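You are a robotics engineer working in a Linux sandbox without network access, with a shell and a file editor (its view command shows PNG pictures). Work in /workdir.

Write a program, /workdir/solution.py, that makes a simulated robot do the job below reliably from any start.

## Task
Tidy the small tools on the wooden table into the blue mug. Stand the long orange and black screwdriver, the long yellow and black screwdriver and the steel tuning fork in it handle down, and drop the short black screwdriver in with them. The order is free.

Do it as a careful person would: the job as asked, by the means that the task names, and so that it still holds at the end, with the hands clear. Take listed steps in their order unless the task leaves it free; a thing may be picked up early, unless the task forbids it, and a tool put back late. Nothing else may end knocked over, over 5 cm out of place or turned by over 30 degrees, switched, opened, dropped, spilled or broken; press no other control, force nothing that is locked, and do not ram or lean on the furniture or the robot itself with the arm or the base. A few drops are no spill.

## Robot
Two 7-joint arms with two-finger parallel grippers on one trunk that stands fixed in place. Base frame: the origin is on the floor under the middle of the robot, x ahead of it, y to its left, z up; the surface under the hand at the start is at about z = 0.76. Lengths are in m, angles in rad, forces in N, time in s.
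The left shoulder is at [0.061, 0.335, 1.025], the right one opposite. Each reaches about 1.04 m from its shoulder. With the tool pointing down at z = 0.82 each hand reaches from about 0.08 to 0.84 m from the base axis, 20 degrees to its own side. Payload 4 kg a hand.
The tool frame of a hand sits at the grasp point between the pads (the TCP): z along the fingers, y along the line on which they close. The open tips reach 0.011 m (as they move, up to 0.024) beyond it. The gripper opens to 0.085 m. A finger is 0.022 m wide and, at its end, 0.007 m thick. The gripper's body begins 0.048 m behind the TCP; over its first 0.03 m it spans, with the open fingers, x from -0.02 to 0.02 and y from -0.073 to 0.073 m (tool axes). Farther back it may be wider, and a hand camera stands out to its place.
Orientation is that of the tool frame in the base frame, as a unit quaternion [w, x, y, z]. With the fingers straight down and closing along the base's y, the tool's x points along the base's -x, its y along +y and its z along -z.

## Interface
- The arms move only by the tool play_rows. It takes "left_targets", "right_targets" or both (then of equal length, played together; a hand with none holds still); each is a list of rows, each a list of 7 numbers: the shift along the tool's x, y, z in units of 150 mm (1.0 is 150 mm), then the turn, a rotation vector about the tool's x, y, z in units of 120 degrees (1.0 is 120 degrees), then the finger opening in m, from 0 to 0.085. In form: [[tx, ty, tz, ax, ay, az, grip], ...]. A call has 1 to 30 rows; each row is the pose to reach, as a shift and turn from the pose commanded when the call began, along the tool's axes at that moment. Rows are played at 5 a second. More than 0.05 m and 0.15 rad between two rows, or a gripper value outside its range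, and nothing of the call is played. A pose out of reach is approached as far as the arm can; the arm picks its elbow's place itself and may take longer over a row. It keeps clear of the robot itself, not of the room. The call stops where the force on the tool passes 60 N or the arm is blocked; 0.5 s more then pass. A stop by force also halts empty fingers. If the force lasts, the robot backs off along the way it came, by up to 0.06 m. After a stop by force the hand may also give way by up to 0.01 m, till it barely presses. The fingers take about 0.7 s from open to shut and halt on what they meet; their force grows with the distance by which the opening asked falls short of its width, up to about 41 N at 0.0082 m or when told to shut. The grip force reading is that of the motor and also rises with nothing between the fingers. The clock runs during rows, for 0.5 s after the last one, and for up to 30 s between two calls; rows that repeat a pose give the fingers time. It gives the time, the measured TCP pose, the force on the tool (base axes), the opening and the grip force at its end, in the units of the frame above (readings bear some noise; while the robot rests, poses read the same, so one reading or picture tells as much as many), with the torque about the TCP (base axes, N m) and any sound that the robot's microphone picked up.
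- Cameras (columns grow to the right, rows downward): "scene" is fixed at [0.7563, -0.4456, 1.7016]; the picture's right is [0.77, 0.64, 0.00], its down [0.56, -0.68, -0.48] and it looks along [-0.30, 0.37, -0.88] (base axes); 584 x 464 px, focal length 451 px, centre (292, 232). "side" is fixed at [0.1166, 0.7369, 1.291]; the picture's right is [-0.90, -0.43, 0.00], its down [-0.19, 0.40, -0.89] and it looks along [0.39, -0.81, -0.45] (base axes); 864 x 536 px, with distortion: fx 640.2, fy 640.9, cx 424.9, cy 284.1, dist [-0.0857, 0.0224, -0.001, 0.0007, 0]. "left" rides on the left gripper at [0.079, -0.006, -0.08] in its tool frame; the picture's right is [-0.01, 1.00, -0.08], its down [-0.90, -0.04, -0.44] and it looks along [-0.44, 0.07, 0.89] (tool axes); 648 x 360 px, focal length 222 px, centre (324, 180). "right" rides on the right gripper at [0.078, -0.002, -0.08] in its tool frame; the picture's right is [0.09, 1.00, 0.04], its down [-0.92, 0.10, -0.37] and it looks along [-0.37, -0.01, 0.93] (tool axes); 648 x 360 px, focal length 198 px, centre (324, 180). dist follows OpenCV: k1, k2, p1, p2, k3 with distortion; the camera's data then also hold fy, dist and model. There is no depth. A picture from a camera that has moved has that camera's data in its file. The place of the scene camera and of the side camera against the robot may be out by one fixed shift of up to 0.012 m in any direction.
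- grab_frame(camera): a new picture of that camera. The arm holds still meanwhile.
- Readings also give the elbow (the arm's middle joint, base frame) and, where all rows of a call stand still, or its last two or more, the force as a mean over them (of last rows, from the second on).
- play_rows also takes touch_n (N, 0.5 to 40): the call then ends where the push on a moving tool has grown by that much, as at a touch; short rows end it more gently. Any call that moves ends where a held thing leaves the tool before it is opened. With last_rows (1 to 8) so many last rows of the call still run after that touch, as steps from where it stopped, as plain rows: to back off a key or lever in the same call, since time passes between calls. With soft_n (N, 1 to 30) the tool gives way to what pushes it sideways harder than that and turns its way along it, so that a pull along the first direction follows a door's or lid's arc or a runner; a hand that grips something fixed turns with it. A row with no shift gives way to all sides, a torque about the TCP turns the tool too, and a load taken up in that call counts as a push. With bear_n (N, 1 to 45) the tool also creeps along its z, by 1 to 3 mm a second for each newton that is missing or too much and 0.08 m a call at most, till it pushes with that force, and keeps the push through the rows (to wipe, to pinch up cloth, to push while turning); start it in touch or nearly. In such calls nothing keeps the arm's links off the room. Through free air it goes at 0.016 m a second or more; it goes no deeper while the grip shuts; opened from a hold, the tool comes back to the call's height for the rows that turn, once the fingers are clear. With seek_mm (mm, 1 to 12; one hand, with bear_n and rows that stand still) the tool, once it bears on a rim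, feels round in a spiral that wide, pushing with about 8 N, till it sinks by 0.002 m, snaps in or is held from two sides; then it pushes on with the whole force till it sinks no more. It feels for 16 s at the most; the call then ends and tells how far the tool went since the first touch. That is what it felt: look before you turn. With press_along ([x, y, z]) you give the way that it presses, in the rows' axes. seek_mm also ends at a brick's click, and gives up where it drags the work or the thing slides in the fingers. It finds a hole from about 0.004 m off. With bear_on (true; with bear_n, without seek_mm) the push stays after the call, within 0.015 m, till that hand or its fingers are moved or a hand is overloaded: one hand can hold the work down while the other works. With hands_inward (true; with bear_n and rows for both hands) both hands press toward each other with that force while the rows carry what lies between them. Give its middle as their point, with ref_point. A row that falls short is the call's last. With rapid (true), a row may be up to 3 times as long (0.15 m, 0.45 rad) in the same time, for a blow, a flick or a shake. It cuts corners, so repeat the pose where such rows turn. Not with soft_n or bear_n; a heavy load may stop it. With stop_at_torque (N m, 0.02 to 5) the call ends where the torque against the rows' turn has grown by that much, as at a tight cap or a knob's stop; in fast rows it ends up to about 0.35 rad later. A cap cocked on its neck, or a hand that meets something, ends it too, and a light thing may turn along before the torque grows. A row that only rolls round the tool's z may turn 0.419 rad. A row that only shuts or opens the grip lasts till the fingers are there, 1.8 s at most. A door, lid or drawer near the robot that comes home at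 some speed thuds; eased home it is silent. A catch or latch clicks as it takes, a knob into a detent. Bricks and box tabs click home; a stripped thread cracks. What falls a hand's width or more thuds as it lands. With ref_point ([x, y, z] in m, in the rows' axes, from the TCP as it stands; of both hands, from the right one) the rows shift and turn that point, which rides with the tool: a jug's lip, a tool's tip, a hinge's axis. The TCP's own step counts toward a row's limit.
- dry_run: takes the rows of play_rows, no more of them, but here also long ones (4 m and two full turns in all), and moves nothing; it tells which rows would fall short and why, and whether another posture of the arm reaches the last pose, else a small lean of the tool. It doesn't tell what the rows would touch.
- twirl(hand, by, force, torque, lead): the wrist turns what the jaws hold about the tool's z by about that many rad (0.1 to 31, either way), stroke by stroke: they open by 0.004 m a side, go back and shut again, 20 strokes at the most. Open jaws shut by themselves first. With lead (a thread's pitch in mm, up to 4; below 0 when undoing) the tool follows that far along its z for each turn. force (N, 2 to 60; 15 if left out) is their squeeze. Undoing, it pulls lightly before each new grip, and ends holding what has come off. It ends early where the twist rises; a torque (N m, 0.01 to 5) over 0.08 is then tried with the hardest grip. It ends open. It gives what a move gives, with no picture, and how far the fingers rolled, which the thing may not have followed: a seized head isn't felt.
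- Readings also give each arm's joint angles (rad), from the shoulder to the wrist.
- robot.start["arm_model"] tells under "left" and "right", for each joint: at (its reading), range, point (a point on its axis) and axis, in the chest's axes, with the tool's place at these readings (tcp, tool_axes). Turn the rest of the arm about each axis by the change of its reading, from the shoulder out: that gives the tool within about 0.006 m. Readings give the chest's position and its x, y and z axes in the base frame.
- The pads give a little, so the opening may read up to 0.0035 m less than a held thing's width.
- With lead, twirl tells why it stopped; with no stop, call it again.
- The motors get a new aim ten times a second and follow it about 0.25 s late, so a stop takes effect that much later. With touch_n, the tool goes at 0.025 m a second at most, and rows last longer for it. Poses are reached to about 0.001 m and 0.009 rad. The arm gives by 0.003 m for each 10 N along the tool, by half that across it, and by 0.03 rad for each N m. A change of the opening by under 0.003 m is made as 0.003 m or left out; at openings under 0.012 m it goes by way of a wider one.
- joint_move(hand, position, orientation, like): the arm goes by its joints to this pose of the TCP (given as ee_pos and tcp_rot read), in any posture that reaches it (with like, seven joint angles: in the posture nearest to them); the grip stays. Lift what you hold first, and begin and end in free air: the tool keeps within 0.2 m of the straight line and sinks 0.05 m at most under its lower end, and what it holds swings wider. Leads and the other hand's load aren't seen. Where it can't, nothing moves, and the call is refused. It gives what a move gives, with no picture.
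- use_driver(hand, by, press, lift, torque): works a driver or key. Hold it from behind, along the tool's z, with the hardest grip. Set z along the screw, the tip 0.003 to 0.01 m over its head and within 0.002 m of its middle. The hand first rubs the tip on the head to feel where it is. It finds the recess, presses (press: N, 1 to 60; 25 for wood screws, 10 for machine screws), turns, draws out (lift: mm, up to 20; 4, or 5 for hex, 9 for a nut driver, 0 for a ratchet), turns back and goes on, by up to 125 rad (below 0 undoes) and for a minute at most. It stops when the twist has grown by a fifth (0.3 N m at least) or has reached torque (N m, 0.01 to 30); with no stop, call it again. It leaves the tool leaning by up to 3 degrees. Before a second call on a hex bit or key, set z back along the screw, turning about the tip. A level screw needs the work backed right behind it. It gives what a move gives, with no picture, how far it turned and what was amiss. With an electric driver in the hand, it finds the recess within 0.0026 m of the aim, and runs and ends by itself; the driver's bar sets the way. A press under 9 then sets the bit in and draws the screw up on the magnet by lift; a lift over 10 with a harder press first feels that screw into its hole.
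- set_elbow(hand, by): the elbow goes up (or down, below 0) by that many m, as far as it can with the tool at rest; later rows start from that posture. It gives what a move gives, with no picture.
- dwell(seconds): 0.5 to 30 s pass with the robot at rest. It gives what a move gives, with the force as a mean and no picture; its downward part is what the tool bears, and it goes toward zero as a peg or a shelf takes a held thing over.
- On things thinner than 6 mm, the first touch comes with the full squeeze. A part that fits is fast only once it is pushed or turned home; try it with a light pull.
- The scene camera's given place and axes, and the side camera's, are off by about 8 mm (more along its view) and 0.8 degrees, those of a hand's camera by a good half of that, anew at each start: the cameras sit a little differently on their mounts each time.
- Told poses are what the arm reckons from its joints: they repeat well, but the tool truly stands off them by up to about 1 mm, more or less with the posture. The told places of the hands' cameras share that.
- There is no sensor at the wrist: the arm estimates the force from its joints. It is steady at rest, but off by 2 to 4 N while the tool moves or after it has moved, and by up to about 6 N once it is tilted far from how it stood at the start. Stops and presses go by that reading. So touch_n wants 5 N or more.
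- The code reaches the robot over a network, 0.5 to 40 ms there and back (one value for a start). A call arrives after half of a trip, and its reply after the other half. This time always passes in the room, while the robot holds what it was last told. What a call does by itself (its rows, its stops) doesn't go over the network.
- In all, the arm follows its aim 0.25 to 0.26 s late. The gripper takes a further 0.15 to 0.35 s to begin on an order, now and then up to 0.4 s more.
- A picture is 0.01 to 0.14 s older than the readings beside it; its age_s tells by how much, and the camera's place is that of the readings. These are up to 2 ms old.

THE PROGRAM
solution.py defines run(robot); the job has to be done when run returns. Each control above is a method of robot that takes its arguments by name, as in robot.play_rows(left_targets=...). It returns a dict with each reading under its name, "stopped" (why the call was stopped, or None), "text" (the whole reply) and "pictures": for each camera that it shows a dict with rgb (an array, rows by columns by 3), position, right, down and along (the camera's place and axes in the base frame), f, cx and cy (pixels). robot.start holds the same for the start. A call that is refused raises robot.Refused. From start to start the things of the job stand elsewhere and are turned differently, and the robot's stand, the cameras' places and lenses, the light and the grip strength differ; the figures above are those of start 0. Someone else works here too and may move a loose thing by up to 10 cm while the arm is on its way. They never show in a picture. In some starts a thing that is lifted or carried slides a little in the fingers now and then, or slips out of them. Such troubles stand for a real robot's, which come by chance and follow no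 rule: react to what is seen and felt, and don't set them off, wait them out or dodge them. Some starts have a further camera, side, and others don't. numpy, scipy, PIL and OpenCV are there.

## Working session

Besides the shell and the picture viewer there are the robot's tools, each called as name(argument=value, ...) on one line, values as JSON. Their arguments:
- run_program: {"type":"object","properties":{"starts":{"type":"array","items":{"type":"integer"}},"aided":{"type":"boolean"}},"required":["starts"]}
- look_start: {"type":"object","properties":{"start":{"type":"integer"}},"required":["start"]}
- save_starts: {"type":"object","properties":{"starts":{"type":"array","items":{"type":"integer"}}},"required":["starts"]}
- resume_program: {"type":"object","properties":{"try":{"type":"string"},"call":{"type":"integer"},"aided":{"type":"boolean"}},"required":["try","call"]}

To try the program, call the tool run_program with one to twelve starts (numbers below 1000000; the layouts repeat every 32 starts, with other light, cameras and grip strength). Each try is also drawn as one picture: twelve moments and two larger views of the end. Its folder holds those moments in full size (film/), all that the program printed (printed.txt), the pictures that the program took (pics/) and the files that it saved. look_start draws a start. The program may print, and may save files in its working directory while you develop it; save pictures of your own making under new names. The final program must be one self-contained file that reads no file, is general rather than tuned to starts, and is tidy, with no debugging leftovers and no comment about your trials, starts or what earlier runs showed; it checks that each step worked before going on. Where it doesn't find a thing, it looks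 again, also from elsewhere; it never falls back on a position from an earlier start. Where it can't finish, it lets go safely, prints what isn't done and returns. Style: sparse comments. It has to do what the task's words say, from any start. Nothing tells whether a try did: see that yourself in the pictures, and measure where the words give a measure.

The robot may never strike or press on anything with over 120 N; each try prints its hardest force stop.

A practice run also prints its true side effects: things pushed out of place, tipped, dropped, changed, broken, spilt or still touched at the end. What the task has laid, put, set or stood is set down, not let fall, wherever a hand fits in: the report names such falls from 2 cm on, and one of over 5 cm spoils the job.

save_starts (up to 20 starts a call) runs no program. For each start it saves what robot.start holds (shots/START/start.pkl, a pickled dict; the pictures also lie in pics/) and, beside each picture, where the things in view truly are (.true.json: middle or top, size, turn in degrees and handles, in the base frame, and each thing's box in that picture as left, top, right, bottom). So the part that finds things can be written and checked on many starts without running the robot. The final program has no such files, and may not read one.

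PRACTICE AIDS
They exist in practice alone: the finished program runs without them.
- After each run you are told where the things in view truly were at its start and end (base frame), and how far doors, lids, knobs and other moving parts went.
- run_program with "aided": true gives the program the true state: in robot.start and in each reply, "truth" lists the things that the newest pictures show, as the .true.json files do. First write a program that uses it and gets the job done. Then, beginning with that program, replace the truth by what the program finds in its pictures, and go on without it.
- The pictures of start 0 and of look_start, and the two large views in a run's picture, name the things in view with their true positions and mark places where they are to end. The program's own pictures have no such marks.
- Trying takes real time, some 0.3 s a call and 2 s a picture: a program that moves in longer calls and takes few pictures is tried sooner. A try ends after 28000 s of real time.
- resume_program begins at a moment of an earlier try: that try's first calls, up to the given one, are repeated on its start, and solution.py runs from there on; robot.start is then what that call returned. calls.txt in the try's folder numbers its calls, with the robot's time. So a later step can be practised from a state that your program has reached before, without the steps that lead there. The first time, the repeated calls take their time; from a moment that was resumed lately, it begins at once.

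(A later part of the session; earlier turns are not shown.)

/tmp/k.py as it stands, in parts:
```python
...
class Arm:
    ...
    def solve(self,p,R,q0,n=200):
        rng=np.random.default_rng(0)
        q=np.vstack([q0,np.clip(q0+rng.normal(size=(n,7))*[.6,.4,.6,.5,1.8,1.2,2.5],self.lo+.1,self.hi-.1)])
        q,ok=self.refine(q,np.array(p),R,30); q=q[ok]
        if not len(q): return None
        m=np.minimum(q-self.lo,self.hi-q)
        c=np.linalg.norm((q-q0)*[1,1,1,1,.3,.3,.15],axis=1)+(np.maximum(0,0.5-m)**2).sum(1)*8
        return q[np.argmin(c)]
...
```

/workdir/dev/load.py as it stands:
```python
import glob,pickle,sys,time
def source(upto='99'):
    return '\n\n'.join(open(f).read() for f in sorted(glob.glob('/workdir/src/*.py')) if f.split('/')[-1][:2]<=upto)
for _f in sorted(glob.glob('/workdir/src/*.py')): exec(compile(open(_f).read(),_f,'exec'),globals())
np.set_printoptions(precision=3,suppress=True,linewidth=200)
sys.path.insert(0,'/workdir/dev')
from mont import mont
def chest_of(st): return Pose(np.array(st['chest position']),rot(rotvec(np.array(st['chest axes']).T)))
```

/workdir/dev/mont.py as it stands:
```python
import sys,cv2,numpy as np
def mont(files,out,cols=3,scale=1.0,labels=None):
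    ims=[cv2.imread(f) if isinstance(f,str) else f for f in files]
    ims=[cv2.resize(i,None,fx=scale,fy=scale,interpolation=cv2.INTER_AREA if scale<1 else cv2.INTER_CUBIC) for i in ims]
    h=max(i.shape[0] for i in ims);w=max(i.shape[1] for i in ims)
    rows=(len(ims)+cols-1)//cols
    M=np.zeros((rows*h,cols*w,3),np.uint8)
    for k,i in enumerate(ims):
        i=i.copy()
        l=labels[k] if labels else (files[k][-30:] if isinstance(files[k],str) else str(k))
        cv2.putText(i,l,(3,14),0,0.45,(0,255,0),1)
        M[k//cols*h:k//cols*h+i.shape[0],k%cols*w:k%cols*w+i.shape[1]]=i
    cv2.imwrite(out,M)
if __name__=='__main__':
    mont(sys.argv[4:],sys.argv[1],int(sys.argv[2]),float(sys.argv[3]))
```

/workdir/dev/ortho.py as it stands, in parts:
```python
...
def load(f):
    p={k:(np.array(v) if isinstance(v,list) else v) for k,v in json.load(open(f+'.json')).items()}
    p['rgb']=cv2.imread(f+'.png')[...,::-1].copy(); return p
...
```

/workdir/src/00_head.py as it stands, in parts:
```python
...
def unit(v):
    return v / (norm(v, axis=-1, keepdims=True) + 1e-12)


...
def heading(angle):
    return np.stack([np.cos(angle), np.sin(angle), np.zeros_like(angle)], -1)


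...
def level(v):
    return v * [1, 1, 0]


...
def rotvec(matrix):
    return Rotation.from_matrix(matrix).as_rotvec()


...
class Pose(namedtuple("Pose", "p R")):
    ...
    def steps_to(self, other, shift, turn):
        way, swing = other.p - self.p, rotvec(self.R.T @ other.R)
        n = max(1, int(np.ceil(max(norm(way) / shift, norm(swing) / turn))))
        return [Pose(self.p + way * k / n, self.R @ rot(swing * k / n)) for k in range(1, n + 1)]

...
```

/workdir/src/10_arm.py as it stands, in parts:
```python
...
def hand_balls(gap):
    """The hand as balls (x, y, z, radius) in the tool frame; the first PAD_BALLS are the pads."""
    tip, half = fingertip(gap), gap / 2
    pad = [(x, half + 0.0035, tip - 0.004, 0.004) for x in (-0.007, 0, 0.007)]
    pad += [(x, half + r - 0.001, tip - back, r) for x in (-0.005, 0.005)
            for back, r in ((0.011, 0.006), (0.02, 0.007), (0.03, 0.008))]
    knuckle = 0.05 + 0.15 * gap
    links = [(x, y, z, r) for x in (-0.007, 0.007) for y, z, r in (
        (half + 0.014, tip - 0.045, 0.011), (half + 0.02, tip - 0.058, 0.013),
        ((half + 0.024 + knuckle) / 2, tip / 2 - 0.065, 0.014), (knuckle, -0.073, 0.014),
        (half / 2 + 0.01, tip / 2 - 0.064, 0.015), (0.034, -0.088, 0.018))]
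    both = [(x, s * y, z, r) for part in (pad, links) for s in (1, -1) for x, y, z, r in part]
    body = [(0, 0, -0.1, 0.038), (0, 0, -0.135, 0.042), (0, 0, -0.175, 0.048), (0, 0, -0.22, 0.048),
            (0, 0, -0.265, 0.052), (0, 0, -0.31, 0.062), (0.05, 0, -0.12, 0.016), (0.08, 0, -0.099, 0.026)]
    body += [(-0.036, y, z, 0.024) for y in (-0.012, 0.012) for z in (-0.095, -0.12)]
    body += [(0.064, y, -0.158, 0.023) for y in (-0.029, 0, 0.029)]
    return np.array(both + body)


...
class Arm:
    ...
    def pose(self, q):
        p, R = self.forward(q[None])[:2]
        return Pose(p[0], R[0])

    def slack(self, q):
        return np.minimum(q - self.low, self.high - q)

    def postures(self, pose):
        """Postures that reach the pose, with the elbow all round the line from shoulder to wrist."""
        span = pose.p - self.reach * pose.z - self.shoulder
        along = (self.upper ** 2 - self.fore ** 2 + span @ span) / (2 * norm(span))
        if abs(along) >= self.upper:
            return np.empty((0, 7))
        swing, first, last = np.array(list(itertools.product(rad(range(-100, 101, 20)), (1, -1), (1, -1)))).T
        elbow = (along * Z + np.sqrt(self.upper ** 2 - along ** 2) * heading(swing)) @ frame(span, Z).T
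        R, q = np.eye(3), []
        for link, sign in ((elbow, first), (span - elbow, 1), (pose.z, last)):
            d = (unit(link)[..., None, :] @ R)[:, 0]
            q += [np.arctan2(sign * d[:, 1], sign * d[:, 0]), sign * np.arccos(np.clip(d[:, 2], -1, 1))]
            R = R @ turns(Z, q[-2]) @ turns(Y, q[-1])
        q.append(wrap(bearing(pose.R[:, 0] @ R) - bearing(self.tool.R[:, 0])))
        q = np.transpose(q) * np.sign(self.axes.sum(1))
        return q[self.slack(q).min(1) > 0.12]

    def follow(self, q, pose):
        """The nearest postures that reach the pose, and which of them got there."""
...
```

View /tmp/m.png

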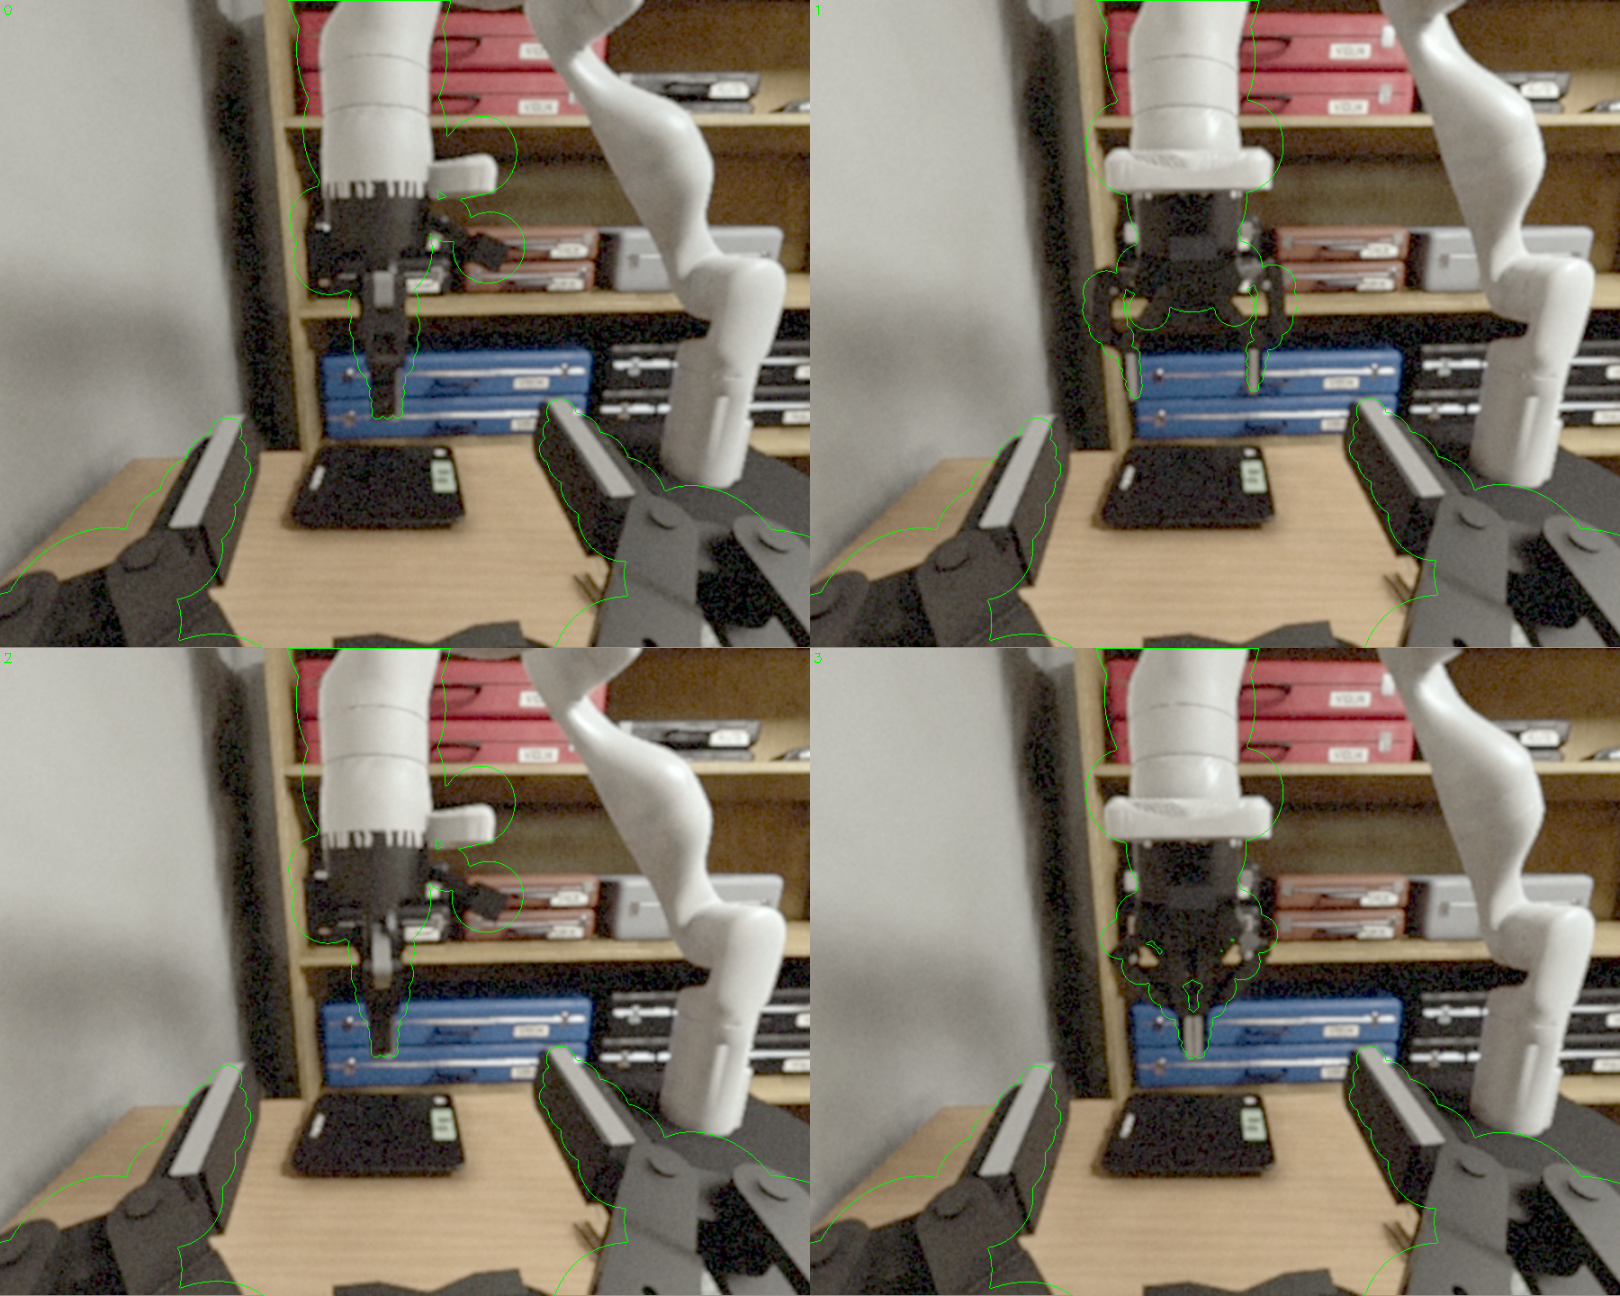

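save_starts(starts=[32,33,66,99,1028,32005])

```text
shots/32: start.pkl, pics/000_scene.true.json, pics/000_right.true.json, pics/000_left.true.json, pics/000_side.true.json
shots/33: start.pkl, pics/000_scene.true.json, pics/000_right.true.json, pics/000_left.true.json, pics/000_side.true.json
shots/66: start.pkl, pics/000_scene.true.json, pics/000_right.true.json, pics/000_left.true.json, pics/000_side.true.json
shots/99: start.pkl, pics/000_scene.true.json, pics/000_right.true.json, pics/000_left.true.json, pics/000_side.true.json
shots/1028: start.pkl, pics/000_scene.true.json, pics/000_right.true.json, pics/000_left.true.json, pics/000_side.true.json
shots/32005: start.pkl, pics/000_scene.true.json, pics/000_right.true.json, pics/000_left.true.json, pics/000_side.true.json
```

```bash
cd /workdir && python3 - <<'E'
import pickle,json,glob,numpy as np
for n in (0,32,1,33,2,66,3,99,4,1028,5,32005):
    T={}
    for f in glob.glob(f'shots/{n}/pics/*.true.json'):
        t=json.load(open(f))
        for x in (t['things'] if isinstance(t,dict) else t): T[x['name']]=x
    print(n,' '.join(f"{k[:4]}({T[k]['centre'][0]:.2f},{T[k]['centre'][1]:.2f},{T[k]['yaw']:.0f};{T[k]['size'][0]:.3f},{T[k]['size'][2]:.3f})" for k in ['mug','tuning fork','cross screwdriver','flat screwdriver','stubby screwdriver'] if k in T))
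print(json.dumps(list(T.values()))[:2500])
E
python3 - <<'E'
import re
f='/workdir/src/10_arm.py'; s=open(f).read()
s=s.replace("""    body += [(0.064, y""","""    body += [(x, y, -0.088, 0.02) for x in (-0.016, 0.016) for y in (-0.012, 0.012)]
    body += [(0.064, y""")
s=s.replace("""        return q[self.slack(q).min(1) > 0.12]
""","""        q, fine = self.follow(q, pose)
        return q[fine]
""")
open(f,'w').write(s)
E
```

```text
0 mug(0.58,0.10,21;0.116,0.095) tuni(0.34,-0.08,-85;0.122,0.006) cros(0.44,0.27,-16;0.204,0.031) flat(0.78,-0.26,106;0.214,0.031) stub(0.50,-0.01,-169;0.095,0.033)
32 mug(0.58,0.10,21;0.116,0.095) tuni(0.34,-0.08,-85;0.122,0.006) cros(0.44,0.27,-16;0.204,0.031) flat(0.78,-0.26,106;0.214,0.031) stub(0.50,-0.01,-169;0.095,0.033)
1 mug(0.71,0.15,141;0.116,0.095) tuni(0.40,0.04,-162;0.122,0.006) cros(0.52,0.13,-160;0.204,0.031) flat(0.83,-0.10,66;0.214,0.031) stub(0.36,-0.06,-16;0.095,0.033)
33 mug(0.71,0.15,141;0.116,0.095) tuni(0.40,0.04,-162;0.122,0.006) cros(0.52,0.13,-160;0.204,0.031) flat(0.83,-0.10,66;0.214,0.031) stub(0.36,-0.06,-16;0.095,0.033)
2 mug(0.83,-0.04,-135;0.116,0.095) tuni(0.59,0.04,168;0.122,0.006) cros(0.49,0.16,41;0.204,0.031) flat(0.72,-0.15,170;0.214,0.031) stub(0.53,-0.14,100;0.095,0.033)
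66 mug(0.83,-0.04,-135;0.116,0.095) tuni(0.59,0.04,168;0.122,0.006) cros(0.49,0.16,41;0.204,0.031) flat(0.72,-0.15,170;0.214,0.031) stub(0.53,-0.14,100;0.095,0.033)
3 mug(0.57,0.10,-10;0.116,0.095) tuni(0.28,0.18,126;0.122,0.006) cros(0.37,0.06,-17;0.204,0.031) flat(0.74,-0.17,-43;0.214,0.031) stub(0.36,-0.10,106;0.095,0.033)
99 mug(0.57,0.10,-10;0.116,0.095) tuni(0.28,0.18,126;0.122,0.006) cros(0.37,0.06,-17;0.204,0.031) flat(0.74,-0.17,-43;0.214,0.031) stub(0.36,-0.10,106;0.095,0.033)
4 mug(0.64,-0.04,45;0.116,0.095) tuni(0.33,-0.03,141;0.122,0.006) cros(0.43,0.15,5;0.204,0.031) flat(0.68,-0.19,166;0.214,0.031) stub(0.34,-0.16,169;0.095,0.033)
1028 mug(0.64,-0.04,45;0.116,0.095) tuni(0.33,-0.03,141;0.122,0.006) cros(0.43,0.15,5;0.204,0.031) flat(0.68,-0.19,166;0.214,0.031) stub(0.34,-0.16,169;0.095,0.033)
5 mug(0.84,-0.11,-28;0.116,0.095) tuni(0.53,-0.11,-171;0.122,0.006) cros(0.60,0.12,-125;0.204,0.031) flat(0.88,0.04,29;0.214,0.031) stub(0.52,-0.03,156;0.095,0.033)
32005 mug(0.84,-0.11,-28;0.116,0.095) tuni(0.53,-0.11,-171;0.122,0.006) cros(0.60,0.12,-125;0.204,0.031) flat(0.88,0.04,29;0.214,0.031) stub(0.52,-0.03,156;0.095,0.033)
[{"name": "cross screwdriver", "centre": [0.6, 0.118, 0.776], "size": [0.204, 0.034, 0.031], "yaw": -125.0, "tilt": 0, "foot_top_z": [0.76, 0.791], "handles": [[0.633, 0.165, 0.775]], "box": [287, 199, 361, 258]}, {"name": "mug", "centre": [0.84, -0.113, 0.808], "size": [0.116, 0.078, 0.095], "yaw": -28.0, "tilt": 0, "foot_top_z": [0.76, 0.855], "handles": [[0.887, -0.138, 0.816]], "box": [202, 278, 248, 332]}, {"name": "flat screwdriver", "centre": [0.881, 0.038, 0.776], "size": [0.214, 0.034, 0.031], "yaw": 29.0, "tilt": 0, "foot_top_z": [0.76, 0.791], "handles": [[0.828, 0.009, 0.775]], "box": [262, 281, 305, 333]}, {"name": "tuning fork",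 "centre": [0.534, -0.109, 0.763], "size": [0.122, 0.02, 0.006], "yaw": -171.0, "tilt": 0, "foot_top_z": [0.76, 0.766], "box": [209, 164, 229, 215]}, {"name": "stubby screwdriver", "centre": [0.523, -0.025, 0.777], "size": [0.095, 0.036, 0.033], "yaw": 156.0, "tilt": 0, "foot_top_z": [0.76, 0.793], "handles": [[0.547, -0.035, 0.776]], "box": [243, 172, 268, 213]}, {"name": "kitchen scale tare button", "centre": [0.484, -0.358, 0.78], "handles": [[0.484, -0.358, 0.781]], "moves": "slides", "axis": [0.0, 0.0, -1.0], "now": -0.0, "shut_open": [0.0, 0.002], "box": [88, 157, 98, 166]}, {"name": "kitchen scale", "centre": [0.57, -0.303, 0.769], "size": [0.17, 0.22, 0.018], "yaw": -90.0, "tilt": 0, "foot_top_z": [0.76, 0.778], "box": [78, 149, 179, 244]}]
```

```bash
cd /workdir && cat > src/20_view.py <<'E'
# ---------------------------------------------------------------- pictures


def blur(image, sigma):
    return cv2.GaussianBlur(image.astype(np.float32), (0, 0), sigma)


def ramp(value, zero, one):
    return np.clip((value - zero) / (one - zero), 0, 1)


def sample(image, uv):
    flat = uv.reshape(-1, 2)
    grid = np.zeros((len(flat) // 1024 + 1, 1024, 2), np.float32)
    grid.reshape(-1, 2)[:len(flat)] = flat
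    values = cv2.remap(image, grid, None, cv2.INTER_LINEAR).reshape(-1, *image.shape[2:])
    return values[:len(flat)].reshape(uv.shape[:-1] + image.shape[2:])


class View:
    """One picture with its camera; clear is 0 where the robot is in the way."""

    def __init__(self, camera, picture, centres, radii):
        self.camera, self.rgb = camera, np.ascontiguousarray(picture["rgb"], np.uint8)
        self.f = np.array([picture["f"], picture.get("fy") or picture["f"]], np.float32)
        self.middle = np.array([picture["cx"], picture["cy"]], np.float32) - 0.5
        if picture.get("dist") is not None:
            lens = np.vstack([np.c_[np.diag(self.f), self.middle], Z])
            self.rgb = cv2.undistort(self.rgb, lens, np.array(picture["dist"], float))
        axes = np.column_stack([picture[key] for key in ("right", "down", "along")])
        self.pose = self.told = Pose(np.array(picture["position"], float), rot(rotvec(axes)))
        self.log = np.log(blur(self.rgb, 0.5) + 10)
        rays, hidden = self.rays(2), False
        for centre, radius in zip((centres - self.pose.p).astype(np.float32), radii * 1.05 + 0.002):
            if norm(centre) > radius + 0.02:
                hidden = hidden | (rays @ centre > np.sqrt(centre @ centre - radius ** 2))
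        self.clear = cv2.resize(np.float32(~hidden), self.rgb.shape[1::-1])
        self.clear[[0, 1, -2, -1]] = self.clear[:, [0, 1, -2, -1]] = 0

    def sight(self, uv):
        flat = (uv - self.middle) / self.f
        return unit(np.concatenate([flat, np.ones_like(flat[..., :1])], -1))

    def rays(self, step):
        v, u = np.mgrid[:self.rgb.shape[0]:step, :self.rgb.shape[1]:step] + (step - 1) / 2
        return np.float32(self.sight(np.dstack([u, v])) @ self.pose.R.T)

    def project(self, points):
        local = np.float32((points.reshape(-1, 3) - self.pose.p) @ self.pose.R)
        uv = local[:, :2] * (self.f / np.maximum(local[:, 2:], 1e-3)) + self.middle
        return uv.reshape(*points.shape[:-1], 2)

    def at(self, image, points):
        return sample(image, self.project(points))


def skew_lines(a, da, b, db):
    """The gap between two lines of sight, and how far along each they pass."""
    across = np.cross(da, db)
    size = norm(across, axis=-1) + 1e-9
    return (dot(b - a, across) / size, dot(np.cross(b - a, db), across) / size ** 2,
            dot(np.cross(b - a, da), across) / size ** 2)


def shared_features(views):
    """Rows of (view, view, sight, sight, tolerance) for the spots that two pictures share."""
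    sift = cv2.SIFT_create(1500, 3, 0.015, 10, 1.6, enable_precise_upscale=True)
    found, rows = [], [np.empty((0, 9))]
    for index, view in enumerate(views):
        grey = np.uint8(255 * (cv2.cvtColor(view.rgb, cv2.COLOR_RGB2GRAY) / 255) ** 0.7)
        spots, marks = sift.detectAndCompute(grey, np.uint8(blur(view.clear, 2) > 0.99))
        if len(spots) > 10:
            slop = (0.2 + 0.04 * np.array([spot.size for spot in spots])) / view.f[0]
            found.append((index, view.told, view.sight(np.array([spot.pt for spot in spots])),
                          np.sqrt(marks / marks.sum(1, keepdims=True)), slop))
    for (i, a, sight_a, marks_a, slop_a), (j, b, sight_b, marks_b, slop_b) in itertools.combinations(found, 2):
        if norm(a.p - b.p) < 0.05:
            continue
        likeness = marks_a @ marks_b.T
        mate = likeness.argmax(1)
        second, best = np.partition(likeness, -2, 1)[:, -2:].T
        gap, far_a, far_b = skew_lines(a.p, sight_a @ a.R.T, b.p, sight_b[mate] @ b.R.T)
        good = ((likeness.argmax(0)[mate] == np.arange(len(mate))) & (1 - best < 0.75 * (1 - second))
                & (abs(gap) < 0.012 + 0.015 * (far_a + far_b))
                & (np.minimum(far_a, far_b) > 0.16) & (np.maximum(far_a, far_b) < 2.5))
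        tolerance = np.hypot(far_a * slop_a, far_b * slop_b[mate])
        rows.append(np.c_[np.tile([i, j], (len(mate), 1)), sight_a, sight_b[mate], tolerance][good])
    return np.vstack(rows)


def calibrate(views):
    """How each camera truly sits against its told place, from the spots that the pictures share."""
    cameras = sorted({view.camera for view in views})
    owner = [cameras.index(view.camera) for view in views]
    spread = np.array([np.repeat((0.004, 0.008) if camera in HANDS else (0.012, 0.015), 3) for camera in cameras])
    places, axes = (np.array(part) for part in zip(*(view.told for view in views)))
    rows = shared_features(views)
    i, j = rows[:, :2].T.astype(int)

    def misses(x):
        offset = (x.reshape(-1, 6) * spread)[owner]
        p, R = places + dot(axes, offset[:, None, :3]), axes @ rot(offset[:, 3:])
        return skew_lines(p[i], dot(R[i], rows[:, None, 2:5]), p[j], dot(R[j], rows[:, None, 5:8]))[0] / rows[:, 8]

    x = np.zeros(spread.size)
    for width in (8, 4, 2, 1.5, 1.5, 1.5, 1.5, 1.5):
        miss = misses(x)
        J = np.array([(misses(x + 1e-3 * e) - miss) / 1e-3 for e in np.eye(len(x))])
        weighted = J / (1 + (miss / width) ** 2) ** 1.5
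        x -= np.linalg.solve(weighted @ J.T + np.eye(len(x)), weighted @ miss + x)
    return {camera: Pose(o[:3], rot(o[3:])) for camera, o in zip(cameras, x.reshape(-1, 6) * spread)}


def plane(x, y, z, step):
    """A grid of points over the ranges x and y."""
    gx, gy = np.meshgrid(np.arange(*x, step), np.arange(*y, step), indexing="ij")
    return np.dstack([gx, gy, np.full_like(gx, z)])


def table_height(views):
    """The height at which the wood's grain agrees best among the pictures."""
    heights, agreement = np.arange(0.735, 0.786, 0.001), []
    layers = []
    for view in views:
        grey = view.log[..., :2].mean(2)
        grain = np.clip(blur(grey, 0.6) - blur(grey, 3), -0.05, 0.05)
        layers.append(grain * ramp(blur(view.kinds[..., WOOD], 3), 0.9, 1))
    for z in heights:
        points = plane((0.25, 0.85), (-0.4, 0.4), z, 0.004)
        grains = np.array([view.at(layer, points) for view, layer in zip(views, layers)])
        agreement.append((grains.sum(0) ** 2).sum() - (grains ** 2).sum())
    weight = ramp(np.array(agreement), 0.9 * max(agreement), max(agreement))
    return float(heights @ weight / weight.sum())
E
cat >> dev/load.py <<'E'
RUNS=(1,2,3,5,6,7,9,12,13,14,16,19)
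def qmat(q): return Rotation.from_quat(np.roll(q,-1)).as_matrix()
def survey_views(n):
    import os
    d=f'/workdir/runs/016_start{n}'
    st=pickle.load(open(d+'/start.pkl','rb')); S=pickle.load(open(d+'/shots.pkl','rb'))
    arms={h:Arm(st['arm_model'][h],chest_of(st)) for h in HANDS}; q={h:np.array([st[h+'_joint angles']]) for h in HANDS}
    def balls():
        b=[arms[h].balls(q[h],hand_balls(.085)) for h in HANDS]; return np.vstack([x[0][0] for x in b]),np.hstack([x[1] for x in b])
    V=[View(c,p,*balls()) for c,p in st['pictures'].items() if c!='side']
    for s in S:
        for h in HANDS:
            for P in arms[h].pose(q[h][0]).steps_to(Pose(*s['pose'][h]),.03,.1): q[h]=arms[h].follow(q[h],P)[0]
        if s['cam']!='side': V.append(View(s['cam'],s['pic'],*balls()))
    f=f'/tmp/cal{n}.pkl'
    if not os.path.exists(f): pickle.dump({k:tuple(v) for k,v in calibrate(V).items()},open(f,'wb'))
    cal=pickle.load(open(f,'rb'))
    for v in V: v.pose=v.told@Pose(*cal[v.camera])
    return V,S[-1]['truth'],st
TN=dict(orange='cross screwdriver',yellow='flat screwdriver',short='stubby screwdriver',fork='tuning fork')
def true_line(T,k):
    t=T[TN[k]]; a=heading(rad(t['yaw'])); return np.array(t['centre'])-a*t['size'][0]/2,a
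def true_mug(T):
    t=T['mug']; c=np.array(t['centre'])-0.019*heading(rad(t['yaw'])); c[2]=t['foot_top_z'][0]; return c
E
python3 - <<'E'
exec(open('/workdir/dev/load.py').read())
from collections import defaultdict
D=defaultdict(list)
for n in RUNS:
    t=time.time(); V,T,st=survey_views(n); z0=true_mug(T)[2]; W=[]
    for v in V:
        P=plane((.4,.75),(-.25,.3),z0,.01); c=v.at(v.log,P)[v.at(v.clear,P)>.99]; c=c[(c[:,0]>c[:,2]+.25)&(c[:,0]>4)]
        if len(c)<50: continue
        w=np.median(c,0); W.append(np.exp(w)-10)
        pts={}
        for k in('orange','yellow'):
            p,a=true_line(T,k); pts[k]=p+a*np.array([.004,.097,.1])[:,None]; pts['black'+k]=p+a*np.array([.04,.05])[:,None]; pts['shaft'+k]=p+a*np.array([.14,.16,.18])[:,None]
        p,a=true_line(T,'fork'); b=np.cross(a,Z); pts['fork']=np.array([p+a*s+b*o for s,o in((.02,0),(.07,.007),(.07,-.007),(.1,.007),(.1,-.007))])
        pts['mug']=true_mug(T)+unit(level(v.pose.p-true_mug(T)))*.039+Z*np.array([.03,.06])[:,None]
        pts['inside']=true_mug(T)-unit(level(v.pose.p-true_mug(T)))*.035+Z*np.array([.07,.08])[:,None]
        for k,p in pts.items(): D[k]+=list((v.at(v.log,p)-w)[v.at(v.clear,p)>.99])
        D['wood']+=list(c[::10]-w)
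    W=np.array(W);print(n,round(time.time()-t,1),W[0].round(),W[1].round(),W[2].round(),W.min(0).round(),W.max(0).round())
for k,d in D.items():
    d=np.array(d); print(k.ljust(12),len(d),*[np.percentile(x,[3,15,50,85,97]).round(2) for x in(d[:,1],d[:,0]-d[:,1],d[:,2]-d[:,1])])
E
```

```text
1 1.5 [155. 110.  65.] [171. 126.  71.] [162. 119.  64.] [148. 104.  60.] [176. 130.  72.]
2 1.5 [121.  87.  58.] [141. 100.  64.] [132.  91.  56.] [117.  84.  54.] [141. 100.  64.]
3 1.2 [143. 105.  69.] [130. 101.  67.] [154. 111.  78.] [120.  93.  61.] [154. 111.  78.]
5 1.3 [138. 102.  59.] [119.  91.  49.] [136.  93.  53.] [119.  91.  49.] [150. 110.  62.]
6 1.5 [166. 126.  75.] [188. 141.  88.] [180. 134.  79.] [165. 121.  70.] [207. 155.  97.]
7 1.4 [146. 100.  55.] [158. 111.  58.] [152.  99.  61.] [116.  75.  46.] [174. 124.  65.]
9 1.5 [112.  83.  53.] [146. 103.  59.] [128.  88.  48.] [103.  69.  36.] [158. 113.  65.]
12 1.4 [126.  90.  50.] [138.  98.  57.] [117.  94.  49.] [105.  83.  41.] [141. 102.  58.]
13 1.4 [147. 125.  85.] [182. 152.  86.] [134. 110.  70.] [124. 101.  62.] [182. 152.  86.]
14 1.3 [172. 125.  79.] [168. 124.  78.] [161. 106.  65.] [135.  96.  60.] [199. 132.  83.]
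16 1.4 [146. 105.  53.] [133. 100.  59.] [128.  87.  51.] [118.  80.  45.] [152. 118.  70.]
19 1.4 [162. 124.  78.] [172. 138. 101.] [180. 148. 100.] [151. 117.  72.] [196. 165. 111.]
orange       413 [-1.49 -1.13 -0.29  0.12  0.27] [-0.07  0.2   0.37  0.61  0.77] [-0.79 -0.54 -0.25  0.03  0.21]
blackorange  278 [-1.96 -1.67 -1.25 -0.86 -0.56] [-0.22 -0.19 -0.13 -0.08 -0.03] [0.04 0.14 0.25 0.33 0.37]
shaftorange  420 [-0.85 -0.46 -0.09  0.12  0.33] [-0.22 -0.15 -0.06 -0.01  0.05] [-0.04  0.02  0.11  0.26  0.37]
yellow       338 [-1.5  -0.26  0.24  0.44  0.64] [-0.21 -0.12 -0.05  0.02  0.1 ] [-1.27 -0.84 -0.58 -0.39 -0.09]
blackyellow  228 [-2.15 -1.8  -1.44 -1.14 -0.93] [-0.22 -0.18 -0.13 -0.07 -0.01] [-0.09  0.13  0.21  0.29  0.39]
shaftyellow  342 [-0.9  -0.56 -0.24 -0.08  0.16] [-0.2  -0.13 -0.04  0.01  0.04] [-0.07 -0.01  0.08  0.22  0.32]
fork         665 [-1.61 -1.1  -0.47  0.05  0.56] [-0.25 -0.18 -0.08  0.05  0.19] [-0.23 -0.04  0.17  0.32  0.47]
mug          243 [-2.19 -2.01 -1.47 -1.02 -0.74] [-1.17 -1.01 -0.68 -0.4  -0.17] [0.61 0.91 1.23 1.37 1.51]
inside       204 [-0.92 -0.68  0.    0.4   0.5 ] [-0.26 -0.23 -0.18 -0.13 -0.11] [0.17 0.21 0.28 0.35 0.42]
wood         22430 [-0.8  -0.24 -0.    0.13  0.25] [-0.08 -0.03 -0.    0.02  0.08] [-0.15 -0.04  0.    0.03  0.14]
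```

```bash
cd /workdir && python3 - <<'E'
f='/workdir/src/20_view.py'; s=open(f).read()
s=s.replace("""# ---------------------------------------------------------------- pictures

""","""# ---------------------------------------------------------------- pictures

WOOD, BLACK, STEEL, ORANGE, YELLOW, BLUE = range(6)

""")
s=s.replace("""        return sample(image, self.project(points))
""","""        return sample(image, self.project(points))

    def wood_samples(self):
        points = plane((0.4, 0.75), (-0.25, 0.3), 0.76, 0.01)
        colours = self.at(self.log, points)[self.at(self.clear, points) > 0.99]
        return colours[(colours[:, 0] > colours[:, 2] + 0.25) & (colours[:, 0] > 3.9)]

    def sort_colours(self, wood):
        \"\"\"Rates each pixel from 0 to 1 for each kind of surface, against this camera's colour of the wood.\"\"\"
        shade = (np.exp(self.log[..., 1:2]) - 10) / (np.exp(wood[1]) - 10)
        red, _, blue = cv2.split(blur(self.log - np.log(shade * (np.exp(wood) - 10) + 10), 0.5))
        light = self.log.max(2) - wood[0]
        bare = ramp(np.hypot(1.4 * red, blue), 0.2, 0.12) * ramp(light, -0.95, -0.65)
        weight = bare[..., None] + 1e-3
        around = cv2.blur(bare[..., None] * self.log + 1e-3 * wood, (25, 25)) / cv2.blur(weight, (25, 25))[..., None]
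        odd = self.log - around
        blues = ramp(blue - red, 0.65, 0.95)
        steel = np.maximum(ramp(odd[..., 2] - odd[..., 0], 0.1, 0.3), ramp(abs(odd[..., 0]), 0.15, 0.45))
        self.kinds = np.float32(np.dstack([
            bare, ramp(light, -0.6, -1.0) * (1 - blues) * ramp(red, 0.25, 0.1) * ramp(blue, -0.3, -0.1), steel,
            ramp(red, 0.12, 0.28) * ramp(light, -1.4, -0.9),
            ramp(blue, -0.2, -0.4) * ramp(red, 0.2, 0.08) * ramp(light, -1.0, -0.5), blues]) * self.clear[..., None])
""")
open(f,'w').write(s)
f='/workdir/dev/load.py'; s=open(f).read()
s=s.replace("""    return V,S[-1]""","""    wood={c:np.median(np.vstack([v.wood_samples() for v in V if v.camera==c]),0) for c in cal}
    for v in V: v.sort_colours(wood[v.camera])
    return V,S[-1]""")
s+='''
PAL=np.array([[60,90,60],[255,0,255],[110,110,110],[0,100,255],[0,255,255],[255,60,0]],np.float32)
def showk(k): return np.clip(k@PAL,0,255).astype(np.uint8)
'''
open(f,'w').write(s)
E
python3 - <<'E'
exec(open('/workdir/dev/load.py').read())
ims=[]
for n in RUNS:
    V,T,st=survey_views(n); z0=true_mug(T)[2]; t=time.time(); z=table_height(V); print(n,z0,round(z-z0,4),round(time.time()-t,2))
    if n in(5,13,19): ims+=[showk(V[i].kinds) for i in (5,8,11)]
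mont(ims,'/tmp/m.png',3,0.85)
E
```

```text
1 0.755 0.0004 0.7
2 0.755 0.0004 0.69
3 0.757 0.0004 0.68
5 0.76 0.0014 0.69
6 0.765 0.0009 0.68
7 0.763 0.0005 0.65
9 0.761 -0.0005 0.7
12 0.763 -0.0005 0.72
13 0.763 0.0004 0.71
14 0.767 0.0005 0.72
16 0.75 0.0004 0.71
19 0.755 0.0007 0.7
```

View /tmp/m.png

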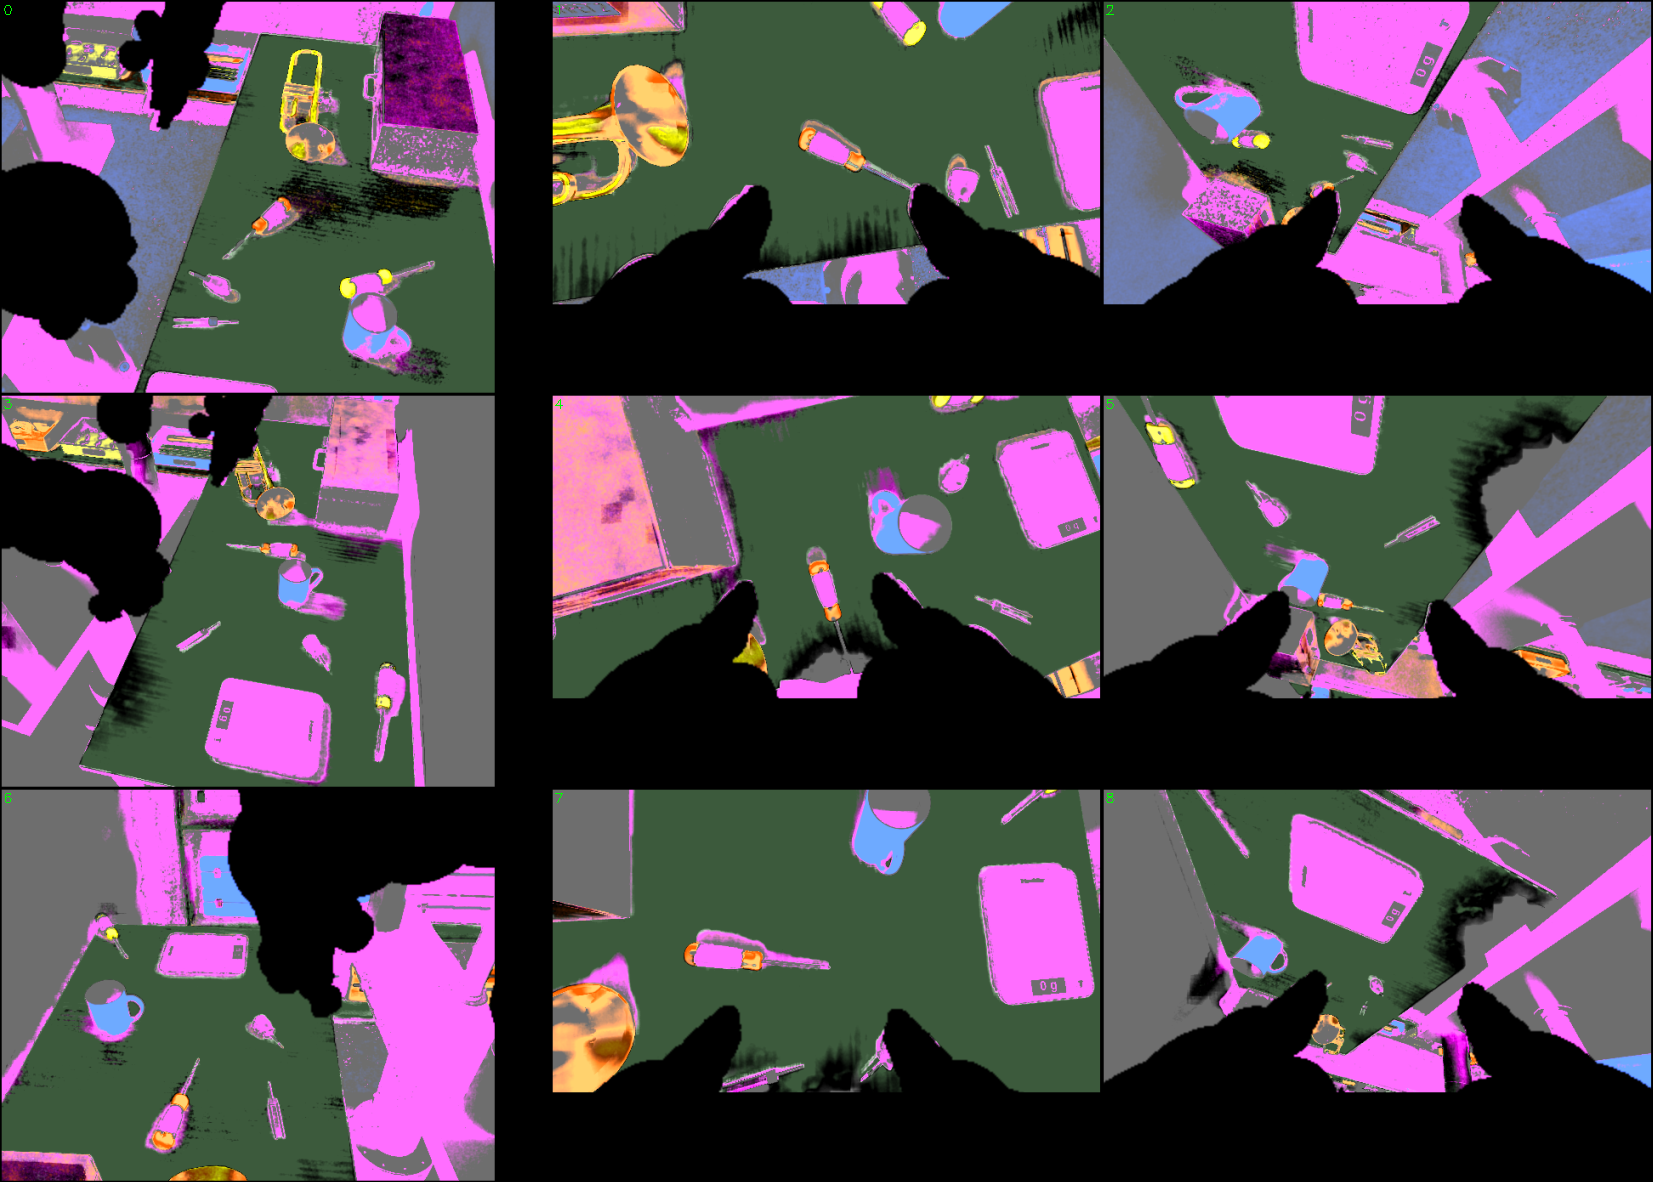

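```bash
cd /workdir && python3 - <<'E'
exec(open('/workdir/dev/load.py').read())
acc={k:[] for k in TN}
res=0.00016
u,w=np.meshgrid(np.arange(-.01,.225,res),np.arange(-.025,.025,res))
for n in RUNS:
    V,T,st=survey_views(n)
    for k in TN:
        p,a=true_line(T,k); b=np.cross(Z,a)
        for v in V:
            d=v.pose.p-(p+a*.05)
            if v.camera=='scene' or abs(unit(d)@a)>.25 or norm(d)>.42: continue
            if k=='fork' and unit(d)[2]<.85: continue
            bb=b if k=='fork' else unit(np.cross(d,a))
            P=p+u[...,None]*a+w[...,None]*bb
            if v.at(v.clear,P[::20,:int(T[TN[k]]['size'][0]/res):20]).min()<.99: continue
            acc[k].append(v.at(v.rgb.astype(np.float32),P))
ims=[]
for k,a in acc.items():
    print(k,len(a)); ref=np.mean(a,0)
    for it in range(2):
        out=[]
        for x in a:
            r=cv2.matchTemplate(x,ref[20:-20,20:-20],cv2.TM_CCOEFF_NORMED); j,i=cv2.minMaxLoc(r)[3]; out.append(np.roll(x,(20-i,20-j),(0,1)))
        ref=np.mean(out,0)
    im=(255*(ref[...,::-1]/255)**.6).astype(np.uint8)
    for x in np.arange(0,.235,.01): im[::6,int(x/res)]=(0,255,0)
    for y in np.arange(.005,.05,.01): im[int(y/res),::6]=(0,255,0)
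    ims.append(im)
mont(ims,'/tmp/m.png',1,1)
E
```

```text
orange 15
yellow 3
short 13
fork 8
```

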